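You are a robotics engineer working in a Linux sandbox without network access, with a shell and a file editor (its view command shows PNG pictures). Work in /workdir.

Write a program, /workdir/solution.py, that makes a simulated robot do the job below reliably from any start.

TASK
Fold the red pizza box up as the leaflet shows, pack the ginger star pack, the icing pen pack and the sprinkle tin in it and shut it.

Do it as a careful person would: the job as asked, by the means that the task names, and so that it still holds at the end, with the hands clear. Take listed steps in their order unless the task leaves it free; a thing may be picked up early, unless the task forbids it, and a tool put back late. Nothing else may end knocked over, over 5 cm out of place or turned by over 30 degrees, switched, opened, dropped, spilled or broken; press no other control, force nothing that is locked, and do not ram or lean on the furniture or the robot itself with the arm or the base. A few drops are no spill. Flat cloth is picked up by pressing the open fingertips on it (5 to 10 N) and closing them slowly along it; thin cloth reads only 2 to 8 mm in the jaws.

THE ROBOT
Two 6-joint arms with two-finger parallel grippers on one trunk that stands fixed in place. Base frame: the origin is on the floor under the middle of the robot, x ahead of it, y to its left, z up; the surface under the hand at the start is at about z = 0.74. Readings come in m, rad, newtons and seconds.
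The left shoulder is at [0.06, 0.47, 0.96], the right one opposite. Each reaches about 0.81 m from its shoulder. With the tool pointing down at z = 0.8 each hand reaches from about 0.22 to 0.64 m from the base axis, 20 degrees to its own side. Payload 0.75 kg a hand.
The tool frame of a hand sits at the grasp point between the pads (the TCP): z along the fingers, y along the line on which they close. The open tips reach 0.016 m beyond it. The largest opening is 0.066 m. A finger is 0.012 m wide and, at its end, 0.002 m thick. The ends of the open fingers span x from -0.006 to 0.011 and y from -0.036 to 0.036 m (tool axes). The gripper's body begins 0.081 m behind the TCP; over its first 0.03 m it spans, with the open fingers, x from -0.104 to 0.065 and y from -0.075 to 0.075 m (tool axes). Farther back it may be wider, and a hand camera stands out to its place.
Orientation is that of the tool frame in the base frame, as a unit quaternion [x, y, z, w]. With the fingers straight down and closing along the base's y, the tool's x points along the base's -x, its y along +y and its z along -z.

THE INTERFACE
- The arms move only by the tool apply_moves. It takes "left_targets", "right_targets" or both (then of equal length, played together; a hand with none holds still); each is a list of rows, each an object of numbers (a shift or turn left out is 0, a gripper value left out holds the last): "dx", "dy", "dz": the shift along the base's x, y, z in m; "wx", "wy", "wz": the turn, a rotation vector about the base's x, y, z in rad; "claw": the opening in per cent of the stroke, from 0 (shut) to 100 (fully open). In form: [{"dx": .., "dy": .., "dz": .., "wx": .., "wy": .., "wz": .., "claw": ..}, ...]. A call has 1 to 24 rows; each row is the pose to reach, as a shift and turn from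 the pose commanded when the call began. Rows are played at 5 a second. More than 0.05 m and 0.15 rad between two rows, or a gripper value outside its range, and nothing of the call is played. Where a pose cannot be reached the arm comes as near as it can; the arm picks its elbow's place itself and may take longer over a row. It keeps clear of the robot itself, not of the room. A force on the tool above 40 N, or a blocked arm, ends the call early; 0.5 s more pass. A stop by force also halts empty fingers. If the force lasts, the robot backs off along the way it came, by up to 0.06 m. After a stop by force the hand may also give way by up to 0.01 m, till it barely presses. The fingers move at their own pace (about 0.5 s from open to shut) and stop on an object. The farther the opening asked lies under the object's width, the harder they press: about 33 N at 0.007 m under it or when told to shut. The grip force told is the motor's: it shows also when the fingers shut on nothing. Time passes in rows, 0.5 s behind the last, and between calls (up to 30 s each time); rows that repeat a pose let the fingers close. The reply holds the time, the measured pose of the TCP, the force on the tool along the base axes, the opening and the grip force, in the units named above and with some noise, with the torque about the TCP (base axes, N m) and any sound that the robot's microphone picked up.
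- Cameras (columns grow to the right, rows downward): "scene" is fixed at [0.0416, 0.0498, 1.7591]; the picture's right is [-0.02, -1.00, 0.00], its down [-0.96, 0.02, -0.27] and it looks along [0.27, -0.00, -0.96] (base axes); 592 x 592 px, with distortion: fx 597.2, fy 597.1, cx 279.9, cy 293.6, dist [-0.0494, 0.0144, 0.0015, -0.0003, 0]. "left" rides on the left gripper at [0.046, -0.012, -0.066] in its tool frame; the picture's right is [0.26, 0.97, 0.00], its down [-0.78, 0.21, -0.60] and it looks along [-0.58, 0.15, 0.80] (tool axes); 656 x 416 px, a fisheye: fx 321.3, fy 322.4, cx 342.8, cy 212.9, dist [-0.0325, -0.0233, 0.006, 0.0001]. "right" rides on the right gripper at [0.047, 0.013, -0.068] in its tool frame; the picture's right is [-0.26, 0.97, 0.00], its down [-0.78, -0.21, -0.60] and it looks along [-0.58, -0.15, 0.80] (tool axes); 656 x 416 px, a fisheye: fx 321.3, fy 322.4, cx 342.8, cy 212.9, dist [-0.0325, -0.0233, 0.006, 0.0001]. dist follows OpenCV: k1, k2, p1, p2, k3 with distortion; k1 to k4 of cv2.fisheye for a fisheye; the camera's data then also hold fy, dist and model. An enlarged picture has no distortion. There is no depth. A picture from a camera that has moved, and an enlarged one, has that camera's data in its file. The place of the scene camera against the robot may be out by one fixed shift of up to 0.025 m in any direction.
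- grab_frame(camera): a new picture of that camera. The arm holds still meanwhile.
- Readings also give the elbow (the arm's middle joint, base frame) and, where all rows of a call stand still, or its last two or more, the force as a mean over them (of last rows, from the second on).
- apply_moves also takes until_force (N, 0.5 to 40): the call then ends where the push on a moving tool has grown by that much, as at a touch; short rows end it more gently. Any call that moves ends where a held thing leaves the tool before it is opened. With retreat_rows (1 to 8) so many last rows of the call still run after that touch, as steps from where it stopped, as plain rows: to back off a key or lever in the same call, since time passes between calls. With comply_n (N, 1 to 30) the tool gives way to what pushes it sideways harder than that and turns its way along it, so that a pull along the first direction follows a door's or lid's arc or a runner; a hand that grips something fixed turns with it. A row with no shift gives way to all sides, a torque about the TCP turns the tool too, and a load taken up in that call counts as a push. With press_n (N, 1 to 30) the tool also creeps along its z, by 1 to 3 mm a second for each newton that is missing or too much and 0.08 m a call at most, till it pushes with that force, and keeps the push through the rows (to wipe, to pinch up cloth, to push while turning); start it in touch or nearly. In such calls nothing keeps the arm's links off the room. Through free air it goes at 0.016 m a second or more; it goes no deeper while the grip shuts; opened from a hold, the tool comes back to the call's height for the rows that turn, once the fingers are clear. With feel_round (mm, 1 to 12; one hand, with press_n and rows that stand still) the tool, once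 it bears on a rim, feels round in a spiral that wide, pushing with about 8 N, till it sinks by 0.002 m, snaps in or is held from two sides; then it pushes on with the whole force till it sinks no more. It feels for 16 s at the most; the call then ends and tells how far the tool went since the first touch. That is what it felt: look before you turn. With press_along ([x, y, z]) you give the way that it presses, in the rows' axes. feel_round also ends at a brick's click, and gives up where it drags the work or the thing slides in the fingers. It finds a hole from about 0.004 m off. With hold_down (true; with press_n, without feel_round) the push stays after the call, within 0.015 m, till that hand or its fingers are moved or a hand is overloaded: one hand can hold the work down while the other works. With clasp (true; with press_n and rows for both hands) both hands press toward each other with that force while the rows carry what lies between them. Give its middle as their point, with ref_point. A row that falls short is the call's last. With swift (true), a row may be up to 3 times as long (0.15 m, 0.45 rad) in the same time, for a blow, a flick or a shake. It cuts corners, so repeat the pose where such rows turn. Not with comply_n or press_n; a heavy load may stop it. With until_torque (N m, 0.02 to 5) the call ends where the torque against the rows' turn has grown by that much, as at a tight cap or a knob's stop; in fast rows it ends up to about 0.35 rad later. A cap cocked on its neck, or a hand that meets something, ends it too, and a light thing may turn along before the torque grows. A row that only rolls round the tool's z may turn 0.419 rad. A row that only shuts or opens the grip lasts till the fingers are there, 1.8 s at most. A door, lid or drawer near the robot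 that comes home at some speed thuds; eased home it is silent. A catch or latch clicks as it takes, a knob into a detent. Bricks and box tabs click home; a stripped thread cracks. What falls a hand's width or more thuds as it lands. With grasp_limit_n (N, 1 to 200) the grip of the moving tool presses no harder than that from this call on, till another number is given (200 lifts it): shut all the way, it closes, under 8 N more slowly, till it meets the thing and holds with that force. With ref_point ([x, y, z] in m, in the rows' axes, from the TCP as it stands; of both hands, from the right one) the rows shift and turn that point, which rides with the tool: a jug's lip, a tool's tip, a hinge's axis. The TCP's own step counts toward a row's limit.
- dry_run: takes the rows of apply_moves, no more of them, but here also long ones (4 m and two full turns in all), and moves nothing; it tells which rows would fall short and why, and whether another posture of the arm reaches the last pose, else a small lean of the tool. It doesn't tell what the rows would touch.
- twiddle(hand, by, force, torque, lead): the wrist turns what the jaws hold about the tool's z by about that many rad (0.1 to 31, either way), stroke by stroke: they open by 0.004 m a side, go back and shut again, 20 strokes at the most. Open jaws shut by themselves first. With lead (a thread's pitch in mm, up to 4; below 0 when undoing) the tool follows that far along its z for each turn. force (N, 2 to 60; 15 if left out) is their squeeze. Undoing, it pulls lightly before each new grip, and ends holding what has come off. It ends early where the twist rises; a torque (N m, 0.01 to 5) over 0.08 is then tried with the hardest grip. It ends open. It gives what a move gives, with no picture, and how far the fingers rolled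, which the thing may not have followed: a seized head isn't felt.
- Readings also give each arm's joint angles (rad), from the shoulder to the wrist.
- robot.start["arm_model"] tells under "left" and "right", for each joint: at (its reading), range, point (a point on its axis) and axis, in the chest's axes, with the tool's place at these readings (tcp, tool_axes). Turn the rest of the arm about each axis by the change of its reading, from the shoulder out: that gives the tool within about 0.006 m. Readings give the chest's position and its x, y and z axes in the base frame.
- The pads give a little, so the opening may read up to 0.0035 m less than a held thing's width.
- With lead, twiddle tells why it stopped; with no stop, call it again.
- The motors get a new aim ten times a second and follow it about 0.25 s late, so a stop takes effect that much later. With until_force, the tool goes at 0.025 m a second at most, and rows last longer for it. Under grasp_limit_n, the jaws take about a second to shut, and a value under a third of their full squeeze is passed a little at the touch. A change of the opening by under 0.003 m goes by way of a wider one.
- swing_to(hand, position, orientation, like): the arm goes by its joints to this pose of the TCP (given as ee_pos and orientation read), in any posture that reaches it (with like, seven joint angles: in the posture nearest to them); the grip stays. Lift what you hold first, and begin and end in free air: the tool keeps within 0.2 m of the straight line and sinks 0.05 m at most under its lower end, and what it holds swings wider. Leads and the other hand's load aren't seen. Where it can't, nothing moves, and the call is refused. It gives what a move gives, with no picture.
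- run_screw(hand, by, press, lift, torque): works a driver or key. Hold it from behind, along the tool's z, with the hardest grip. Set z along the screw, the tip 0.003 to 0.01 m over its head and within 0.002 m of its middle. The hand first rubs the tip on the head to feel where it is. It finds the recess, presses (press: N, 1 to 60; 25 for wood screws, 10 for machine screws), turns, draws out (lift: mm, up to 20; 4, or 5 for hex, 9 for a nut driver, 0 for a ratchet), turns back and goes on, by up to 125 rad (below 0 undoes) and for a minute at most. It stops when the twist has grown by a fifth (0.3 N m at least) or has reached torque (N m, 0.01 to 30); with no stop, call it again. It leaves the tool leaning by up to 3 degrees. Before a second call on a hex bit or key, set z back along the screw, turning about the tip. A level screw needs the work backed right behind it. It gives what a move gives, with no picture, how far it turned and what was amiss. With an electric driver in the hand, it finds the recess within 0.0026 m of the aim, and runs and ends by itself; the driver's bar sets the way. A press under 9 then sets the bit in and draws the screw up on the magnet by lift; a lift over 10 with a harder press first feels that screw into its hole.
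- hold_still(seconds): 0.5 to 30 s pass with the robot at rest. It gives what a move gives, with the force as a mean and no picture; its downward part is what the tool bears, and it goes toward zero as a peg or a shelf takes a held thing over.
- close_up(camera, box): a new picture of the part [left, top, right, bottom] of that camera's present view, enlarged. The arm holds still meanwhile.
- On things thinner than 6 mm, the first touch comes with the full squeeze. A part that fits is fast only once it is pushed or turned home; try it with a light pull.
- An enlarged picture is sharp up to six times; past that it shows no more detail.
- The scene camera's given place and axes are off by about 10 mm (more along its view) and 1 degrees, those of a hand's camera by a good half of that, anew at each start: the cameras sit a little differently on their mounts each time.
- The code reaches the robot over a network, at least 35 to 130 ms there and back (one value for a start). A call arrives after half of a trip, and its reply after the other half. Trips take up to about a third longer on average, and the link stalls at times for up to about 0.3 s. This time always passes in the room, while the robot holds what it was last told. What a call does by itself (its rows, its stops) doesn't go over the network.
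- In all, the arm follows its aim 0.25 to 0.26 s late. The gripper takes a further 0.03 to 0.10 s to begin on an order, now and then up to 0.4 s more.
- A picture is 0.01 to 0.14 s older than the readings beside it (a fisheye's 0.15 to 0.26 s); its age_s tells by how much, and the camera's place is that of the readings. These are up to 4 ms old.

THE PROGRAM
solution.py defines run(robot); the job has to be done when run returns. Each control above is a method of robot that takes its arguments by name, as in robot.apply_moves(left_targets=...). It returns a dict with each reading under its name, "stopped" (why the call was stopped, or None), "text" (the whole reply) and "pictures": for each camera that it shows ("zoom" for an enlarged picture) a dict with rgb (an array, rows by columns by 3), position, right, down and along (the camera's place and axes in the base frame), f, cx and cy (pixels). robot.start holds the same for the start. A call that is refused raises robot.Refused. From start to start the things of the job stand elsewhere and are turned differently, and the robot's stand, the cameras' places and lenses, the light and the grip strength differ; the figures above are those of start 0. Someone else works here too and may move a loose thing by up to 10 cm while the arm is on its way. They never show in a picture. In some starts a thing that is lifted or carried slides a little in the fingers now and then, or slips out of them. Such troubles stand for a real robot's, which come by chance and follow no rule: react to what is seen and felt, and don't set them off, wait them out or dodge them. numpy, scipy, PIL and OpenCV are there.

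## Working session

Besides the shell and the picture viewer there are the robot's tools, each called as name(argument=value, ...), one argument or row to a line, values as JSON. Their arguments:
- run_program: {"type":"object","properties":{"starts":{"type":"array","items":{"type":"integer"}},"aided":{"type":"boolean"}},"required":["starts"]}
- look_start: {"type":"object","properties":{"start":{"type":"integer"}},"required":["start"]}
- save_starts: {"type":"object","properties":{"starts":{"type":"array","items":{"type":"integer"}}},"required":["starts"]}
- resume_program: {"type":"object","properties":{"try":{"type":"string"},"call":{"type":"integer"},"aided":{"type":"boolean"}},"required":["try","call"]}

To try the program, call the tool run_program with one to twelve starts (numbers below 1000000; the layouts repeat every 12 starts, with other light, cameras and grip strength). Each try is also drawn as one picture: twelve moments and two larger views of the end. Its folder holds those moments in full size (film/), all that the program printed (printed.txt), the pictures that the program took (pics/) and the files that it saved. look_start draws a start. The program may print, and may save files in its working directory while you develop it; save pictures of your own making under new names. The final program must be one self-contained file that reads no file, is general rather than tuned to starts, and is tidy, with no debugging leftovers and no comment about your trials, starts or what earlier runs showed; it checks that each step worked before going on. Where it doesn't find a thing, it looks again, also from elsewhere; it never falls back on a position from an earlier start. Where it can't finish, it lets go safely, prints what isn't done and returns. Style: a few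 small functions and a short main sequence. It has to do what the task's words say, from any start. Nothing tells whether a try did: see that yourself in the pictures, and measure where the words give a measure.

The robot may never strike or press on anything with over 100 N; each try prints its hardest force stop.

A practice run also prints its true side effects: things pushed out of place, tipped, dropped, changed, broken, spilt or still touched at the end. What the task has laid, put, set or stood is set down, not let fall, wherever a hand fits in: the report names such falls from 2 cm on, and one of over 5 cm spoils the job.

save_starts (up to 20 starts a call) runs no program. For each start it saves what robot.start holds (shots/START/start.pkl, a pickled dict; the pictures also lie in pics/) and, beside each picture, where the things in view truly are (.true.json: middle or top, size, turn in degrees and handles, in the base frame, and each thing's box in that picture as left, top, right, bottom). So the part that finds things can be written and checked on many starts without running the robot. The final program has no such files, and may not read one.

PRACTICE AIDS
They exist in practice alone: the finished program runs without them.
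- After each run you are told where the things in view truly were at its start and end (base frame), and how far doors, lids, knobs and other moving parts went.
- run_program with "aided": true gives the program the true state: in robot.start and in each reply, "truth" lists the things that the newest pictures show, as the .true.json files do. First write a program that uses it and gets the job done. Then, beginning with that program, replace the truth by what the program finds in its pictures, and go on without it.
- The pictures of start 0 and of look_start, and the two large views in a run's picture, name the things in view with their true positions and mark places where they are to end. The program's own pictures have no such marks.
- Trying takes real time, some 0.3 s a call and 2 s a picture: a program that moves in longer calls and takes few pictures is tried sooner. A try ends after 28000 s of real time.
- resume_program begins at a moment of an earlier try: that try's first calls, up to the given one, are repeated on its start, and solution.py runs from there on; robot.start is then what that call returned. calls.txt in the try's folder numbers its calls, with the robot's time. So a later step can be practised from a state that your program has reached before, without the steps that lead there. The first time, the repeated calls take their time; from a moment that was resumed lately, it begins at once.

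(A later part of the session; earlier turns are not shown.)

```bash
cd /workdir && ls && wc -l parts/*
```

```text
Run 043: DWELL matters (8 s at 147 -> rest 85; quick 160 -> 86). Hard side press bends ears back -33 (then finger lands on them). New ear stroke OK 6/7 (jam = outer finger hits side end; more clearance). Tilt+prop scoop works, top breaks first; hand-over must open with small lean (outer finger dragged chain). Scoop hand hits items if box y>-.04. Lid push+tuck works; back wall stays up. carry only if side>=75.
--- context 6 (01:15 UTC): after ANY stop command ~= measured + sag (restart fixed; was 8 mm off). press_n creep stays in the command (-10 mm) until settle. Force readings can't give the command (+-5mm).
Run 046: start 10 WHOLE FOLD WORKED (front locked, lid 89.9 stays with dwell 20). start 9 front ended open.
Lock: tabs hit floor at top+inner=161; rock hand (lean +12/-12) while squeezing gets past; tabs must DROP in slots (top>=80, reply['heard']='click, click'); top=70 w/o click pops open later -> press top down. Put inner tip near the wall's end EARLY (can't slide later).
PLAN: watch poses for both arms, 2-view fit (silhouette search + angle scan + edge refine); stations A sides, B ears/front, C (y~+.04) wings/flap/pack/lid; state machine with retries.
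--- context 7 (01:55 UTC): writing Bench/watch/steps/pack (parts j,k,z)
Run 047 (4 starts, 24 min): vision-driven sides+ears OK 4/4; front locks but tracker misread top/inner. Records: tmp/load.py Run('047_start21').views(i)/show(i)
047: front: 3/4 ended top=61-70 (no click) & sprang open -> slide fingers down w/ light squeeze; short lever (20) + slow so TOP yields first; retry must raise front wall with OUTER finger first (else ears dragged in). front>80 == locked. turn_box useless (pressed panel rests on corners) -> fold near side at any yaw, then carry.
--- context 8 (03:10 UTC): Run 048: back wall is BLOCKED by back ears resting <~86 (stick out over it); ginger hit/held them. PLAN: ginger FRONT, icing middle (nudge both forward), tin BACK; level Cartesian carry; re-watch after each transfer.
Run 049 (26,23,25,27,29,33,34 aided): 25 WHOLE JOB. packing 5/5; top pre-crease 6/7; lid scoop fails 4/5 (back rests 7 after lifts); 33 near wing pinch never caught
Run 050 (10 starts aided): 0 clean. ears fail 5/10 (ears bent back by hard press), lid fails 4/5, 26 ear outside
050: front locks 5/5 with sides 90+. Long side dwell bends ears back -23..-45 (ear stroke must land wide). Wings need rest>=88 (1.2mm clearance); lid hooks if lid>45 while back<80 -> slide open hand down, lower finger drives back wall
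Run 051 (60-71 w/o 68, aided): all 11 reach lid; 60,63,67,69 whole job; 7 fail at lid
__pycache__
last.sh
mk.sh
mont.py
parts
parts_v1
parts_v2
parts_v3
parts_v4
parts_v5
pics
runs
shots
solution.py
src
start0
tmp
   47 parts/a_head.py
  301 parts/b_arm.py
  116 parts/c_box.py
  200 parts/d_see.py
  116 parts/e_calibrate.py
  116 parts/f_fold.py
  289 parts/g_pair.py
   35 parts/h_place.py
  169 parts/i_things.py
  158 parts/j_bench.py
   17 parts/z_run.py
 1564 total
```

```bash
cd /workdir && cat parts/g_pair.py
```

```text
# ---------------------------------------------------------------- folding with two hands

ABOVE_WALLS = TABLE + 0.085
FINGER = np.array([mm(x, y, -h) for h in range(0, 60, 3) for x in (-4.8 - 0.35 * h, 4.8 + 0.21 * h)
                   for y in (0.09 * h, 1.5 + 0.41 * h)])


def swept(aims):
    return np.vstack([aim.hull(LATTICE) for aim in aims])


def hold_down(arm, points, avoid):
    """Press the box down at one of the points, keeping clear of the points to avoid."""
    options = ((arm, [Aim(point, tool, 0)]) for point in points for tool in arm.stances(point, (0, 15, 30, 45)))
    aim, = choose(options, avoid)[1]
    aim = aim.shifted(EZ * 0.0048 * abs(aim.tool[2, 0]))
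    arm.travel(aim.shifted(EZ * 0.008), ABOVE_WALLS, 0.002)
    pressed = replace(aim, push=-EZ * 15)
    arm.move(aim, pressed) and arm.move(replace(pressed, rows=3), press=15, hold_down=True)


def let_go(arm):
    arm.move(arm.aim.shifted(EZ * 0.01, push=EZ * 0, rows=2), arm.aim.shifted(EZ * 0.05, push=EZ * 0, rows=1))


def touch(box, name, angle, place, tool, finger=0, gap=0.0, force=0, **more):
    """One fingertip, or both shut, against the outside of a side or an ear that is folded to this angle."""
    spin, shift = box.bent({name: angle}).frames()[name]
    flesh = np.vstack([FINGER * vec(1, f, 1) for f in (1, -1) if f != -finger]) @ tool.T @ spin
    depth = flesh[np.abs(place[0] + flesh[:, 0]) < 0.134, 2].max() + CARD / 2
    return Aim(shift + spin @ (place - EZ * depth), tool, gap, finger, force * spin[:, 2], **more)


def side_strokes(arm, box, name, target):
    """The ways to push a raised side over and down: the arm, the aims there and the aims back."""
    s, rest = name[1], box.angles[name]
    angles = np.linspace(rest - 14, target, 8)
    for y in (25, 0, -45):
        for tool in arm.stances(box.at(81 * s, y), (0, 15)):
            aims = [touch(box, name, angle, mm(126 * s, y, 0), tool, force=force, rows=3)
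                    for angle, force in zip(angles, np.interp(angles, (rest, 130, 160), (0, 6, 11)))]
            yield arm, aims, [replace(aim, push=aim.push / 2, rows=2) for aim, angle in zip(aims, angles) if angle > 92][::-1]


def ear_strokes(arm, box, name, target):
    """The ways to turn an ear in. The outer finger pushes it low down, so that the side stays up; then the
    inner finger takes over and squeezes it toward the side."""
    _, s, e = name
    angles = np.linspace(box.angles[name] - 14 if box.angles[name] > 30 else -58, 115, 12)
    box = box.bent({("side", s): max(box.angles["side", s], 84)})
    for lean in (15, 25, 35):
        for outer in (1, -1):
            tool = axes(box.way(0, -e * np.tan(np.radians(lean)), -1), box.way(outer * s, 0))
            aims = [touch(box, name, angle, mm(x * s, 125 * e, 0), tool, outer, gap, rows=2)
                    for angle, x, gap in zip(angles, np.linspace(95, 101, 12), np.interp(angles, (-58, 20), (JAWS, 0.036)))]
            aims.append(replace(aims[-1], gap=0, rows=4))
            aims.append(touch(box, name, 85, mm(101 * s, 125 * e, 0), tool, outer, rows=3))
            for angle in np.linspace(85, target, 9):
                aim = touch(box, name, angle, mm(101 * s, 125 * e, 0), tool, -outer, rows=2)
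                spare = np.interp(angle, (105, 130), (0.018, 0))
                aims.append(replace(aim, gap=min(0.083 + spare - (aim.point - box.at(0, 0)) @ box.way(s, 0), JAWS)))
            aims[14].rows = 6
            yield arm, aims, aims[-1:14:-1] + [aims[14].shifted(box.way(0, 0.008 * e))]


def stroke(box, strokes):
    """Make the most comfortable of the strokes while the other hand holds the box."""
    arm, there, back = choose(strokes)
    holds = [box.at(0, y, 3) for y in ((60, 115, 170) if arm.side < 0 else (-60, -110, -200))]
    hold_down(arm.other, holds, np.vstack([box.rims(), swept(there[::2])]))
    if arm.travel(there[0], ABOVE_WALLS, 0.002):
        if arm.move(*there[1:], there[-1]) and there[-1].push.any() and arm.insist(there[-1], 26):
            arm.move(replace(arm.aim, rows=48))
        NOTE("swept")
        arm.move(*back)
    let_go(arm)
    let_go(arm.other)


def press_side(arms, box, name):
    stroke(box, side_strokes(arms[0], box, name, 150))


def turn_ear(arms, box, name):
    stroke(box, ear_strokes(arms[name[2] > 0], box, name, 164))


class Chain:
    """A row of panels that one hand moves while the other holds the floor. Points in the row's middle plane
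    are complex numbers: outward from its first crease, and up."""

    def __init__(self, box, names, finger):
        panel = PANELS[names[0]]
        self.box, self.names, self.finger = box, names, finger
        self.lengths = vec(*(np.ptp(PANELS[name].corners[:, 1]) for name in names))
        self.origin = box.at(0, panel.pivot[1] * 1000, CARD * 500)
        self.out, self.angles = box.way(*np.cross(EZ, panel.axis)), vec(*(box.angles.get(name, 0) for name in names))

    def face(self, angles, short=0.0):
        """The point on the outside of the last panel, this far short of its end."""
        ways = np.exp(1j * np.radians(np.cumsum(angles)))
        return ways @ self.lengths[:len(ways)] - ways[-1] * (short + 0.5j * CARD)

    def aim(self, point, lean, gap=JAWS, outer=False, **more):
        """The inner or the outer fingertip at this point, with the fingers pointing inward by the lean."""
        cos, sin = np.cos(np.radians(lean)), np.sin(np.radians(lean))
        tool = axes(-sin * self.out - cos * EZ, self.finger * (sin * EZ - cos * self.out))
        return Aim(self.origin + self.out * point.real + EZ * point.imag, tool, gap,
                   -self.finger if outer else self.finger, **more)

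    def scoop(self, angles, lean=45):
        """The outer finger under the end of the row."""
        tip = self.face(angles) - 0.018 * np.exp(1j * np.radians(max(sum(angles), 85 - lean)))
        return self.aim(complex(tip.real, max(tip.imag, 0.005)), lean, outer=True)

    def raising(self, upright, folded):
        """The aims that scoop the row up to the first set of angles and push it on to the second."""
        start = self.scoop(self.angles)
        angles = np.vstack([np.linspace(self.angles, upright, 22), np.linspace(upright, folded, 9)])
        before = self.aim(self.face(self.angles).real + 0.009 + 1j * (start.point - self.origin)[2], 30, outer=True)
        return [before, replace(start, rows=5)] + [self.scoop(a) for a in angles]

    def span(self, inner, outer, **more):
        """The inner and the outer fingertip at these points."""
        return self.aim(inner, -np.degrees(np.angle(outer - inner)), abs(outer - inner), **more)

    def hand_over(self, tip):
        """The inner fingertip takes the outer one's place, and that goes over the corner and behind the first panel."""
        behind = complex(0.002, 0.043)
        gap, lean = min(abs(behind - tip) + 0.012, JAWS), -np.degrees(np.angle(behind - tip))
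        return [self.aim(tip, 45, 0, outer=True, rows=6), self.aim(tip, lean - 32, 0, rows=5),
                self.aim(tip, lean - 32, gap, rows=8), self.aim(tip, lean, gap, rows=6), self.span(tip, behind, rows=3)]

    def space(self, *poses):
        return np.vstack([self.box.bent(dict(zip(self.names, angles))).rims() for angles in poses])


FRONT, LID = ("front", "top", "inner"), ("back", "lid")
# Stages of the roll: the top's and the inner wall's angle, the fingertip's mm from the wall's end, its force.
CREASE = [(50, 9, 20, 6), (51, 9, 28, 8), (55, 9, 35, 11), (66, 11, 35, 14), (78, 12, 35, 17), *[(94, 13, 35, 19)] * 7,
          (70, 5, 35, 8), (45, 5, 35, 0), (45, 5, 20, 0)]
ROLL = [(55, 8, 20, 7), (70, 11, 20, 8), (82, 13, 20, 8), (92, 14, 20, 8), (92, 24, 19, 7), (92, 36, 19, 6),
        (90, 48, 18, 6), (90, 62, 17, 4), (90, 76, 17, 3), (90, 90, 17, 1)]


def rolling(chain, stages):
    """The aims that fold the top and the inner wall down, with the outer finger behind the front wall."""
    aims = []
    for top, inner, short, force in stages:
        tip, push = chain.face([91, top, inner], short / 1000), -EZ * force - chain.out * (2 if force else 7)
        aims.append(chain.span(tip, complex(0.001, min(0.043, tip.imag)), squeeze=0.002, rows=3, push=push))
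    return aims


def front_path(chain):
    """The aims that raise the front wall, get the outer finger behind it and roll the inner wall over the ears.
    The narrow top is creased first, by a push close to it."""
    if chain.angles[1:].sum() > 70:
        angles = np.linspace(chain.angles[0] - 18, 91, 6)
        return [chain.aim(chain.face([angle], 0.01), 45, outer=True, rows=3) for angle in angles] + rolling(chain, ROLL)
    hooked = np.maximum([91, 48, 10], chain.angles)
    aims = chain.raising(np.maximum([91, 7, 6], chain.angles), hooked) + chain.hand_over(chain.face(hooked, 0.02))
    return aims[:-14] + [replace(aim, push=-chain.out * 3 - EZ * 4) for aim in aims[-14:]] + rolling(chain, CREASE + ROLL)


def squeeze_home(arm, chain, aim):
    """Squeeze the two walls together, rocking the hand till the tabs have got past the floor.
    Then slide the fingers down, which draws the tabs into their slots."""
    def rocking(squeeze, push):
        return [Aim(aim.tip(), turn(np.cross(EZ, chain.out), lean) @ aim.tool, aim.gap, 0, -EZ * push, squeeze, 4)
                for lean in (0, 12, -12, 0)]

    going = arm.move(replace(aim, squeeze=0.009, rows=4))
    NOTE("squeezed")
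    for _ in range(3):
        if going and 0.0135 < arm.gap() < 0.026:
            going = arm.move(*rocking(0.009, 0))
            NOTE("rocked")
    for push in 14, 24:
        if going and arm.gap() < 0.0135 and not arm.clicks:
            going = arm.move(*rocking(0.005, push))
            NOTE("slid")


def roll_front(arms, box):
    """Roll the front wall over the ears. If it lies flat, the box is tilted so that a finger gets under it."""
    flat = Chain(box, FRONT, 1).face([box.angles.get(name, 0) for name in FRONT]).imag < 0.008
    chains = [Chain(box.bent(dict(zip(FRONT, (6, 3, 3)))) if flat else box, FRONT, finger) for finger in (1, -1)]
    arm, _, chain = choose((arms[1], front_path(chain)[::3], chain) for chain in chains)
    aims = front_path(chain)
    going = arm.travel(aims[0], ABOVE_WALLS + 0.04 * (not flat))
    if flat:
        carry_box([arm.other], box, box.pose, lambda: arm.move(aims[1]))
    avoid = np.vstack([swept(aims[-43::3]), chain.space((90, 0, 0), (90, 45, 0), (90, 90, 0))])
    hold_down(arm.other, [box.at(0, y, 3) for y in (-20, -45)], avoid)
    for part in (aims[1:-25], aims[-25:-22], aims[-22:-20], aims[-20:-13], aims[-13:-10], aims[-10:-6], aims[-6:-3], aims[-3:]) if len(aims) > 30 else (aims[1:-6], aims[-6:]):
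        going = going and arm.move(*part)
        NOTE("front")
    if going:
        squeeze_home(arm, chain, aims[-1])
    arm.move(Aim(arm.now().point, arm.aim.tool, min(max(arm.gap() + 0.006, 0.02), JAWS), push=arm.aim.push / 2, rows=3))
    NOTE("opened")
    let_go(arm)
    let_go(arm.other)


def seat_tabs(arms, box):
    """Press on the rolled wall's top, so that its tabs go into the slots."""
    tools = [axes(box.way(0, -lean, -1), box.way(s, 0)) for lean in (0, 0.3) for s in (1, -1)]
    arm, (aim,) = choose((arms[1], [Aim(box.at(0, 82, 56), tool, 0.05)]) for tool in tools)
    if arm.travel(aim.shifted(EZ * 0.012), ABOVE_WALLS, 0.002):
        arm.move(aim, replace(aim, push=-EZ * 22, rows=5), replace(aim, push=-EZ * 22, rows=30))
        NOTE("pressed")
    let_go(arm)


def lid_lift(box, finger, lean):
    """The aims that raise the flat lid by its flap."""
    states = np.linspace((box.angles.get("back", 0), box.angles["flap"]), (56, box.angles["flap"] - 14), 16)
    frames = [box.bent({"back": back, "flap": flap}).frames()["flap"] for back, flap in states]
    return [Aim(shift + spin @ mm(0, -327, 0), axes(spin @ vec(lean, 1, 0), finger * spin[:, 2]), CARD, squeeze=0.003)
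            for spin, shift in frames]


def lid_push(chain):
    """The aims that raise the lid by its end and then slide down its outside, till the lower finger
    backs the back wall and the upper one holds the lid ajar. The wings pass only over an upright wall."""
    if chain.angles.sum() > 95:
        there = [chain.aim(chain.face(chain.angles, 0.1) + 0.02, 75, 0.05, True)]
    else:
        there = chain.raising([92, 0], [92, 8])
        there += [chain.aim(chain.face([92, 8], 0.018), 85, outer=True), chain.aim(chain.face([92, 8], 0.1), 80, 0.05, True, rows=8)]
    behind, push = complex(0.002, 0.043), -EZ * 2 - chain.out * 5
    return there + [chain.aim(behind, 68, 0.05, True, push=push, rows=12), chain.aim(behind, 68, 0.05, True, push=push, rows=6),
                    chain.span(chain.face([91, 52], 0.121), behind, push=push - EZ * 2, rows=10)]


def lid_tuck(box, finger):
    """The aims that take the lid's front corner between the fingers, steer the flap in and press the lid shut."""
    chain, flap = Chain(box, LID + ("flap",), finger), box.angles["flap"]
    states = [(52, flap - 25, 0.04), (52, flap, 0.04), (55, 112, 0.04), (62, 112, 0.026), (68, 110, 0.026),
              (73, 107, 0.026), (81, 101, 0.026)]
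    aims = [chain.aim(chain.face([90, lid, flap], 0.022), -45, gap, rows=3) for lid, flap, gap in states]
    return aims + [chain.aim(chain.face([90, 81], 0.018), 0, 0.026, True, rows=9),
                   chain.aim(chain.face([90, 90], 0.018), 0, 0.026, True, push=-EZ * 8, rows=6)]


def hold_front(arms, box):
    """Hold the box by its front wall, clear of the lid's way. Returns the lid's chain and its aims."""
    chains = [Chain(box, LID, finger) for finger in (1, -1)]
    chain = choose((arms[0], lid_push(chain), chain) for chain in chains)[2]
    aims = lid_push(chain)
    hold_down(arms[1], [box.at(0, 83, 56)], np.vstack([swept(aims[-3:]), chain.space((90, 30), (90, 45), (90, 55))]))
    return chain, aims


def lift_lid(arms, box):
    """Bend the lid up by its flap, so that it stays clear of the table."""
    hold_front(arms, box)
    arm, aims = choose((arms[0], lid_lift(box, finger, lean)) for lean in (0, 0.25, 0.5) for finger in (1, -1))
    if arm.travel(replace(aims[0], gap=0.03, squeeze=0), ABOVE_WALLS) and arm.move(replace(aims[0], rows=4), *aims):
        NOTE("lifted")
        arm.move(replace(aims[-1], rows=24), *aims[:6:-1])
    arm.move(replace(arm.aim, gap=0.03, squeeze=0, rows=3))
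    let_go(arm)
    let_go(arm.other)


def close_lid(arms, box):
    """One hand brings the lid over, the other tucks its flap in and holds it shut while its creases settle."""
    (arm, holder), (chain, aims) = arms, hold_front(arms, box)
    going = arm.travel(aims[0], TABLE + 0.07 + chain.face(chain.angles).imag, 0.003)
    for part in (aims[1:-5], aims[-5:-4], aims[-4:-3], aims[-3:-1], aims[-1:]) if len(aims) > 9 else (aims[1:],):
        going = going and arm.move(*part)
        NOTE("ajar")
    holder.move(holder.aim.shifted(EZ * 0.004, push=EZ * 0, rows=2), holder.aim.shifted(box.way(0, 0.07, 0.03), push=EZ * 0))
    aims = choose(((holder, lid_tuck(box, finger)) for finger in (1, -1)), swept([arm.aim]))[1]
    if going and holder.travel(aims[0].shifted(box.way(0, 0.04, 0)), 0, 0.01):
        holder.settle(aims[0])
        holder.move(*aims[1:-2])
        NOTE("tucked")
        holder.move(*aims[-2:])
        NOTE("shut")
    arm.move(*(arm.aim.shifted(box.way(0, -back, up), push=EZ * 0) for back, up in ((0.02, 0.02), (0.08, 0.1))))
    holder.move(replace(holder.aim, rows=100 if going else 1))
    holder.move(holder.aim.shifted(EZ * 0.02, push=EZ * 0, rows=8))
    let_go(holder)
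```

```bash
cd /workdir && cat parts/a_head.py parts/b_arm.py parts/c_box.py
```

```text
"""Fold the red pizza box, pack the three things into it and shut it."""
import re
from dataclasses import dataclass, field, replace
from itertools import cycle, product

import cv2
import numpy as np
from scipy.spatial.transform import Rotation

TABLE, CARD, JAWS = 0.74, 0.003, 0.066
EX, EY, EZ = np.eye(3)


class Failed(Exception):
    """A step could not be done."""


def vec(*values):
    return np.array(values, float)


def mm(*values):
    return vec(*values) / 1000


def unit(v):
    return v / np.linalg.norm(v, axis=-1, keepdims=True)


def rotation(v):
    return cv2.Rodrigues(np.asarray(v, float))[0]


def turn(axis, degrees):
    return rotation(axis * np.radians(degrees))


def rotvec(matrix):
    return Rotation.from_matrix(matrix).as_rotvec()


def axes(z, y):
    """The orientation with this z axis whose y axis is as near to y as can be."""
    z = unit(z)
    y = unit(y - z * (y @ z))
    return np.stack([np.cross(y, z), y, z], 1)


# ---------------------------------------------------------------- the arms

UPPER_ARM, FOREARM, HAND = vec(0.05955, 0, 0.3), 0.3, 0.2
JOINT_LOW, JOINT_HIGH = vec(-2.0, -1.2, 0.5, -2.4, 0.2, -3.0), vec(2.0, 1.17, 2.8, 2.4, 2.1, 3.0)
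JOINT_SLACK = vec(5.3, 11, 8.5, 3, 3, 4.7) / 1000
JOINT_STIFFNESS = vec(100, 240, 240, 30, 70, 15)
TIP, GAZE = mm(3.7, 0, 17), vec(-0.4, 0, 0.92)
BODY = np.array([[(-25, -78, -111), (25, 78, -81)], [(-110, -27, -130), (25, 27, -81)], [(25, -35, -111), (68, 35, -60)],
                 [(-35, -35, -240), (35, 35, -111)], [(-25, -27, -81), (25, 27, -50)], [(-13, -15, -50), (16, 15, -18)]]) / 1000
CORNERS = np.mgrid[:2, :2, :2].reshape(3, -1).T
LATTICE = np.mgrid[:4, :4, :4].reshape(3, -1).T / 3


def forward(q):
    """TCP, tool axes and joint axes (points, directions), from the shoulder."""
    base = rotation(EZ * q[0])
    elbow = base @ rotation(EY * q[1]) @ UPPER_ARM
    fore = base @ rotation(EY * (q[1] + q[2]))
    wrist = elbow + FOREARM * fore[:, 2]
    rolled = fore @ rotation(EZ * q[3])
    tool = rolled @ rotation(EY * q[4]) @ rotation(EZ * q[5])
    points = np.array([EZ * 0, EZ * 0, elbow, wrist, wrist, wrist])
    directions = np.array([EZ, base[:, 1], base[:, 1], fore[:, 2], rolled[:, 1], tool[:, 2]])
    return wrist + HAND * tool[:, 2], tool, points, directions


def inverse(tcp, tool):
    """Joint angles for a TCP pose given from the shoulder, or None."""
    wrist, upper = tcp - HAND * tool[:, 2], np.linalg.norm(UPPER_ARM)
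    cosine = (wrist @ wrist - upper ** 2 - FOREARM ** 2) / (2 * upper * FOREARM)
    if abs(cosine) >= 1:
        return None
    bend, crook = np.arccos(cosine), np.arctan2(UPPER_ARM[0], UPPER_ARM[2])
    swing = np.arctan2(wrist[1], wrist[0])
    lift = np.arctan2(np.hypot(*wrist[:2]), wrist[2]) - np.arctan2(FOREARM * np.sin(bend), upper + FOREARM * cosine)
    rest = (rotation(EZ * swing) @ rotation(EY * (lift + bend))).T @ tool
    return vec(swing, lift - crook, bend + crook, np.arctan2(rest[1, 2], rest[0, 2]),
               np.arccos(np.clip(rest[2, 2], -1, 1)), np.arctan2(rest[2, 1], -rest[2, 0]))


@dataclass
class Aim:
    """A pose of the hand: `point` is the fingertip on the tool's +y or -y side (finger = 1, -1)
    or the middle between the tips (0), and `push` is the force to exert there."""
    point: np.ndarray
    tool: np.ndarray
    gap: float = JAWS
    finger: int = 0
    push: np.ndarray = field(default_factory=lambda: np.zeros(3))
    squeeze: float = 0.0
    rows: int = 1

    def tip(self, finger=0):
        return self.point + self.tool[:, 1] * (finger - self.finger) * self.gap / 2

    def blocks(self):
        """The hand without its fingertips, as blocks along the tool's axes from the middle between the tips."""
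        blocks = BODY - TIP
        blocks[-2:, :, 1] += vec(-0.5, 0.5) * self.gap
        return blocks

    def hull(self, spread=CORNERS):
        low, high = self.blocks()[:, :, None].transpose(1, 0, 2, 3)
        return self.tip() + (low + (high - low) * spread).reshape(-1, 3) @ self.tool.T

    def distance(self, points):
        low, high = self.blocks()[:, :, None].transpose(1, 0, 2, 3)
        local = (points - self.tip()) @ self.tool
        return np.maximum(low - local, local - high).max(-1).min(initial=1)

    def shifted(self, by, **changes):
        return replace(self, point=self.point + by, **changes)


def between(start, end):
    """The aims, one a row, that lead from one aim to another. The jaws go in steps of over 3 mm."""
    point, twist = start.tip(end.finger), rotvec(end.tool @ start.tool.T)
    need = max(np.linalg.norm(end.point - point) / 0.025, np.linalg.norm(twist) / 0.09)
    rows = max(end.rows, int(np.ceil(need + np.linalg.norm(end.push - start.push) / 12)))
    steps = max(int(abs(end.gap - end.squeeze - start.gap + start.squeeze) / 0.0033), 1)
    times = np.arange(1, rows + 1) / rows
    return [Aim(point + (end.point - point) * t, rotation(twist * t) @ start.tool,
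                start.gap + (end.gap - start.gap) * jaws, end.finger, start.push + (end.push - start.push) * t,
                start.squeeze + (end.squeeze - start.squeeze) * jaws)
            for t, jaws in zip(times, np.round(times * steps) / steps)]


class Arm:
    """One arm with its camera. `error` holds the joints' offsets and the shifts and turns of
    the shoulder and of the camera's mount."""

    def __init__(self, robot, name):
        self.robot, self.name, self.side = robot, name, 1 if name == "left" else -1
        self.shoulder = vec(0.06, 0.47 * self.side, 0.96)
        self.error, self.mask, self.obstacles = np.zeros(18), None, np.zeros((0, 3))
        self.other, self.watching, self.clicks = None, False, 0
        self.reading, picture = robot.start, robot.start["pictures"][name]
        tcp, tool = self.read_pose()
        self.mount = tool.T @ (picture["position"] - tcp), tool.T @ picture_axes(picture)
        self.restart()

    def read_pose(self):
        return vec(*self.reading[self.name + "_ee_pos"]), \
            Rotation.from_quat(self.reading[self.name + "_orientation"]).as_matrix()

    def read_joints(self):
        tcp, tool = self.read_pose()
        q = inverse(tcp - self.shoulder, tool)
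        if q is None:
            q = vec(*self.reading[self.name + "_joint angles"])[[0, 1, 3, 4, 5, 6]]
            q[[0, 3, 5]] *= -self.side
        return q

    def gap(self):
        return self.reading[self.name + "_grip_width"]

    def grip(self):
        return self.reading[self.name + "_gripper_force"]

    def true_pose(self, q, error=None):
        error = self.error if error is None else error
        tcp, tool = forward(q + error[:6])[:2]
        lean = rotation(error[9:12])
        return self.shoulder + error[6:9] + lean @ tcp, lean @ tool

    def camera(self, q, error=None):
        error = self.error if error is None else error
        tcp, tool = self.true_pose(q, error)
        return tcp + tool @ (self.mount[0] + error[12:15]), tool @ rotation(error[15:]) @ self.mount[1]

    def now(self):
        tcp, tool = self.true_pose(self.read_joints())
        return Aim(tcp + tool @ TIP, tool, min(self.gap(), JAWS))

    def joints(self, aim):
        """The joint readings at which the hand truly is at this aim, or None."""
        back = rotation(-self.error[9:12])
        q = inverse(back @ (aim.tip() - aim.tool @ TIP - self.shoulder - self.error[6:9]), back @ aim.tool)
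        return None if q is None else q - self.error[:6]

    def comfort(self, *aims, avoid=np.zeros((0, 3)), floor=-9):
        """How well the aims keep off the joints' ends, the table, the robot's plate, the obstacles and
        the points to avoid (1 is ample). The reckoning ends once it is below `floor`."""
        worst, last = 1.2, None
        for aim in aims:
            q = self.joints(aim)
            if q is None or last is not None and np.abs(q - last).max() > 2:
                return -9
            worst, last = min(worst, np.min([q - JOINT_LOW, JOINT_HIGH - q]) / 0.3), q
        for aim in aims:
            if worst < floor:
                break
            hull = aim.hull()
            room = [np.min(hull[:, 2]) - TABLE, np.maximum(hull[:, 0] - 0.19, hull[:, 2] - 0.84).min(),
                    aim.distance(self.obstacles), aim.distance(avoid)]
            worst = min(worst, min(room) / 0.015)
        return worst

    def restart(self):
        """Take the measured pose as the aim, as the robot does after a stop."""
        self.aim, self.q, self.lead = self.now(), self.read_joints(), np.zeros(6)
        self.command = self.command_for(self.aim)

    def command_for(self, aim):
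        """The pose to command: ahead of the joints by their friction and their give under weight and push."""
        tcp, _, points, directions = forward(self.q)
        torque = np.cross(directions, aim.point - self.shoulder - points) @ aim.push
        for place, weight, joints in ((points[2], 7.5, 2), (points[3], 5.8, 3), (tcp, 1.4, 6)):
            torque[:joints] += weight * np.cross(directions, place - points)[:joints, 2]
        tcp, tool = forward(self.q + self.lead + torque / JOINT_STIFFNESS)[:2]
        return tcp + self.shoulder, tool

    def advance(self, aim):
        q = self.joints(aim)
        if q is None:
            raise Failed(f"the {self.name} arm cannot reach {aim.point.round(3)}")
        self.lead = np.clip(self.lead + 6 * (q - self.q), -JOINT_SLACK, JOINT_SLACK)
        self.aim, self.q = aim, q
        self.command = self.command_for(aim)

    def move(self, *aims, press=0, **options):
        """Pass through the aims, pressing down with this force. False if the robot stopped on the way
        for another reason than that something slid from the jaws."""
        if press:
            options.update(press_n=press, press_along=[0, 0, -1])
        path = [step for start, end in zip((self.aim,) + aims, aims) for step in between(start, end)]
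        while path:
            rows, (start, start_tool) = [], self.command
            for aim in path[:24]:
                self.advance(aim)
                (tcp, tool), claw = self.command, np.clip(100 * (aim.gap - aim.squeeze) / JAWS, 0, 100)
                values = [*(tcp - start), *rotvec(tool @ start_tool.T), claw]
                rows.append(dict(zip(("dx", "dy", "dz", "wx", "wy", "wz", "claw"), map(float, values))))
            try:
                self.reading = self.robot.apply_moves(**{self.name + "_targets": rows}, **options)
            except self.robot.Refused:
                self.reading = self.robot.hold_still(seconds=0.5)
                self.restart()
                return False
            self.clicks += str(self.reading.get("heard")).count("click")
            slip = re.search(r"row (\d+).*left the tool", self.reading["stopped"] or "")
            if slip: NOTE(("slip", slip[1], len(rows)))
            if self.reading["stopped"] or any("out of reach" in key for key in self.reading):
                self.restart()
                if not slip:
                    return False
            path = path[int(slip[1]) if slip else 24:]
            if slip and path:
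                path = between(self.aim, path[0]) + path[1:]
        return True

    def settle(self, aim, tolerance=0.001):
        """Go to an aim in free air and trim away what the soft joints leave over. False if something is in the way."""
        trimmed = np.zeros(6)
        for _ in range(5):
            if not self.move(aim):
                return False
            miss, off = np.clip(self.q - self.read_joints(), -0.04, 0.04), np.linalg.norm(self.now().point - aim.tip())
            self.trim(aim, miss)
            trimmed += miss
            if off < tolerance and np.abs(miss).max() < 6 * tolerance:
                break
            self.lead = np.where(np.abs(miss) > 0.001, np.sign(miss) * JOINT_SLACK, self.lead)
        if off > tolerance + 0.003:
            self.trim(aim, -np.clip(trimmed, -0.06, 0.06))
        return off <= tolerance + 0.003

    def trim(self, aim, miss):
        self.q = self.q - miss
        self.command = self.command_for(aim)

    def insist(self, aim, most):
        """Push harder, up to this force, till the hand has got to the aim."""
        way, force = unit(aim.push), np.linalg.norm(aim.push)
        while self.move(replace(aim, push=way * force, rows=3)):
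            lag = (aim.tip() - self.now().point) @ way
            NOTE("insist %.0f" % force)
            if lag < 0.0015 or force >= most:
                return True
            force = min(force + np.clip(1200 * lag, 2, 6), most)
        return False

    def travel(self, aim, height, tolerance=0.001):
        """Go to the aim by the joints, with the whole hand at least at this height on the way."""
        def raised(a):
            lowest = min(a.hull()[:, 2].min(), a.tip(1)[2], a.tip(-1)[2])
            return a.shifted(EZ * max(height - lowest, 0), push=EZ * 0, squeeze=a.squeeze, rows=1)

        self.watching = False
        if self.other.watching and self.other.aim.distance(aim.hull(LATTICE)) < 0.1:
            self.other.park()
        start, end = raised(self.aim), raised(aim)
        first, last = self.joints(start), self.joints(end)
        if first is None or last is None:
            raise Failed(f"the {self.name} arm finds no way to {aim.point.round(3)}")
        count, way = int(np.abs(last - first).max() / 0.15) + 1, [start]
        for t in np.arange(1, count) / count:
            tcp, tool = self.true_pose(first + (last - first) * t)
            way.append(raised(replace(end, point=tcp + tool @ TIP, tool=tool, finger=0)))
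        return self.move(*way, end) and self.settle(aim, tolerance)

    def park(self, height=TABLE + 0.15):
        aim = Aim(vec(0.3, 0.4 * self.side, 0.98), axes(-EZ, EY))
        if np.linalg.norm(self.aim.tip() - aim.point) > 0.02:
            self.travel(aim, height, 0.05)

    def stances(self, target, leans):
        """Orientations of the tool that lean away from the shoulder by these angles, the least first."""
        out = unit((target - self.shoulder) * vec(1, 1, 0))
        for lean in leans:
            for heading in (0, -45, 45) if lean else (0,):
                pointing = turn(turn(EZ, heading) @ np.cross(out, EZ), lean) @ -EZ
                yield from (axes(pointing, turn(EZ, roll) @ out) for roll in range(0, 360, 45))

    def gaze(self, eye, target, jaws):
        """The aim that has the camera at the eye and the target just beyond the fingertips."""
        tool = axes(target - eye, jaws) @ axes(GAZE, EY).T
        return Aim(eye + tool @ (TIP - self.mount[0]), tool)

    def look(self):
        """A new view. The joints creep at rest, so their angles are taken from the picture's own data."""
        picture = self.robot.grab_frame(camera=self.name)["pictures"][self.name]
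        tool = picture_axes(picture) @ self.mount[1].T
        q = inverse(picture["position"] - tool @ self.mount[0] - self.shoulder, tool)
        return View(picture, self, self.read_joints() if q is None else q)


def choose(options, avoid=np.zeros((0, 3)), least=-0.5):
    """The first of the options (arm, aims, ...) that is quite comfortable, or else the best."""
    best, most = None, least
    for option in options:
        comfort = option[0].comfort(*option[1], avoid=avoid, floor=most)
        if comfort > most + 0.05:
            best, most = option, comfort
        if most >= 0.8:
            break
    NOTE(("c", round(most, 1)))
    if best is None:
        raise Failed("the hands cannot get there")
    return best

# ---------------------------------------------------------------- the box
# Blank coordinates in mm: x across the box, y toward its front wall, the origin in the middle of its floor.

class Panel:
    """A convex piece of card that turns about a crease of its parent."""

    def __init__(self, parent, corners, pivot=(0, 0), axis=(0, 0)):
        self.parent, self.pivot, self.axis = parent, mm(*pivot, 0), vec(*axis, 0)
        self.corners = np.array([mm(x, y, 0) for x, y in corners])
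        sides = np.roll(self.corners, -1, 0) - self.corners
        outward = unit(np.cross(sides, EZ))
        outward *= np.sign(outward[0] @ (self.corners[0] - self.corners.mean(0)))
        self.planes = np.vstack([EZ, -EZ, outward])
        self.offsets = np.r_[CARD / 2, CARD / 2, (outward * self.corners).sum(1)]
        rim = [(corner + side * (i + 0.5) / count, out) for corner, side, out in zip(self.corners, sides, outward)
               for count in [int(np.linalg.norm(side) / 0.004)] for i in range(count)]
        self.rim, self.rim_normals = np.array(rim).transpose(1, 0, 2)
        self.outline = (self.corners[:, None] + sides[:, None] * np.arange(4)[:, None] / 4).reshape(-1, 3)

    def covers(self, points):
        return (points @ self.planes.T < self.offsets).all(1)

    def mark_cuts(self, panels):
        """Tell the cut rims, which are brown, from the creases, which are red like the faces."""
        self.cut = ~np.any([panel.covers(self.rim + self.rim_normals * 0.0004) for panel in panels], 0)
        self.red = (self.rim_normals @ self.planes.T > 0.999).T @ (self.cut - 0.5) <= 0


def cut_blank():
    def across(*half):
        return list(half) + [(-x, y) for x, y in half[::-1]]

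    panels = {
        "floor": Panel(None, across((81.5, 86.6), (81.5, -86.5))),
        "front": Panel("floor", across((83, 139.5), (83, 94), (81.5, 86.6)), (0, 86.6), (1, 0)),
        "top": Panel("front", across((78.6, 146.6), (79, 139.5)), (0, 139.5), (1, 0)),
        "inner": Panel("top", across((75.2, 196.3), (78.6, 146.6)), (0, 146.6), (1, 0)),
        "back": Panel("floor", across((81.5, -86.5), (81.5, -139.5)), (0, -86.5), (-1, 0)),
        "lid": Panel("back", across((77.3, -139.5), (77.3, -302.7)), (0, -139.5), (-1, 0)),
        "flap": Panel("lid", across((72, -302.7), (60, -347)), (0, -302.7), (-1, 0))}
    for s in (1, -1):
        def own(*corners):
            return [(s * x, y) for x, y in corners]

        side = ("side", s)
        panels[side] = Panel("floor", own((81.5, 83.2), (134.7, 83.2), (134.7, -83.2), (81.5, -83.2)),
                             (81.5 * s, 0), (0, -s))
        for e in (1, -1):
            ear = own((84.3, 83.2 * e), (84.3, 142.3 * e), (122.5, 142.3 * e), (132.8, 122 * e), (132.8, 83.2 * e))
            panels["ear", s, e] = Panel(side, ear, (0, 83.2 * e), (e, 0))
        wing = own((77.3, -146.5), (85, -148.5), (94.5, -155), (101.5, -162.5), (112, -178.5), (121.3, -195),
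                   (121.3, -277.5), (77.3, -296))
        panels["wing", s] = Panel("lid", wing, (77.3 * s, 0), (0, -s))
        panels["tab", s] = Panel("inner", own((27, 196.3), (30, 199.6), (60.7, 199.6), (63.3, 196.3)))
    for panel in panels.values():
        panel.mark_cuts(panels.values())
    return panels


PANELS = cut_blank()


@dataclass
class Box:
    """Where the floor lies (x, y, yaw) and how far each crease is folded (degrees)."""
    pose: np.ndarray
    angles: dict = field(default_factory=dict)

    def frames(self):
        """For each panel, the turn and shift from blank coordinates to the base frame."""
        out = {"floor": (rotation(EZ * self.pose[2]), vec(*self.pose[:2], TABLE + CARD / 2))}
        for name, panel in list(PANELS.items())[1:]:
            spin, shift = out[panel.parent]
            fold = turn(panel.axis, self.angles.get(name, 0))
            out[name] = spin @ fold, shift + spin @ (panel.pivot - fold @ panel.pivot)
        return out

    def bent(self, angles):
        return Box(self.pose, {**self.angles, **angles})

    def rims(self):
        """Points on the rims of the panels that stand up from the table."""
        points = np.vstack([PANELS[name].rim[::3] @ spin.T + shift for name, (spin, shift) in self.frames().items()])
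        return points[points[:, 2] > TABLE + 0.01]

    def way(self, x, y, z=0):
        return rotation(EZ * self.pose[2]) @ vec(x, y, z)

    def at(self, x, y, z=0):
        """The point x, y mm from the floor's middle and z mm over the table."""
        return vec(*self.pose[:2], TABLE) + self.way(x, y, z) / 1000

    def plan(self, points):
        """The blank coordinates (x, y) of points of the base frame."""
        return 1000 * (points[..., :2] - self.pose[:2]) @ rotation(EZ * self.pose[2])[:2, :2]

    def ground(self, point):
        """The height of the table or the box's floor under the point."""
        return TABLE + CARD * (np.abs(self.plan(point)).max() < 85)


def cast(frames, eye, points):
    """For the rays from the eye through the points: the first panel met (-1 for none) and whether on a red face."""
    nearest, which, face = np.full(len(points), np.inf), np.full(len(points), -1), np.zeros(len(points), bool)
    for index, (name, panel) in enumerate(PANELS.items()):
        spin, shift = frames[name]
        planes = panel.planes @ spin.T
        rate = (points - eye) @ planes.T + 1e-12
        reach = (panel.offsets - planes @ (eye - shift)) / rate
        entries = np.where(rate < 0, reach, -np.inf)
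        entry = entries.max(1)
        hit = (entry < np.where(rate > 0, reach, np.inf).min(1)) & (entry > 0) & (entry < nearest)
        nearest[hit], which[hit], face[hit] = entry[hit], index, panel.red[entries.argmax(1)[hit]]
    return which, face
```

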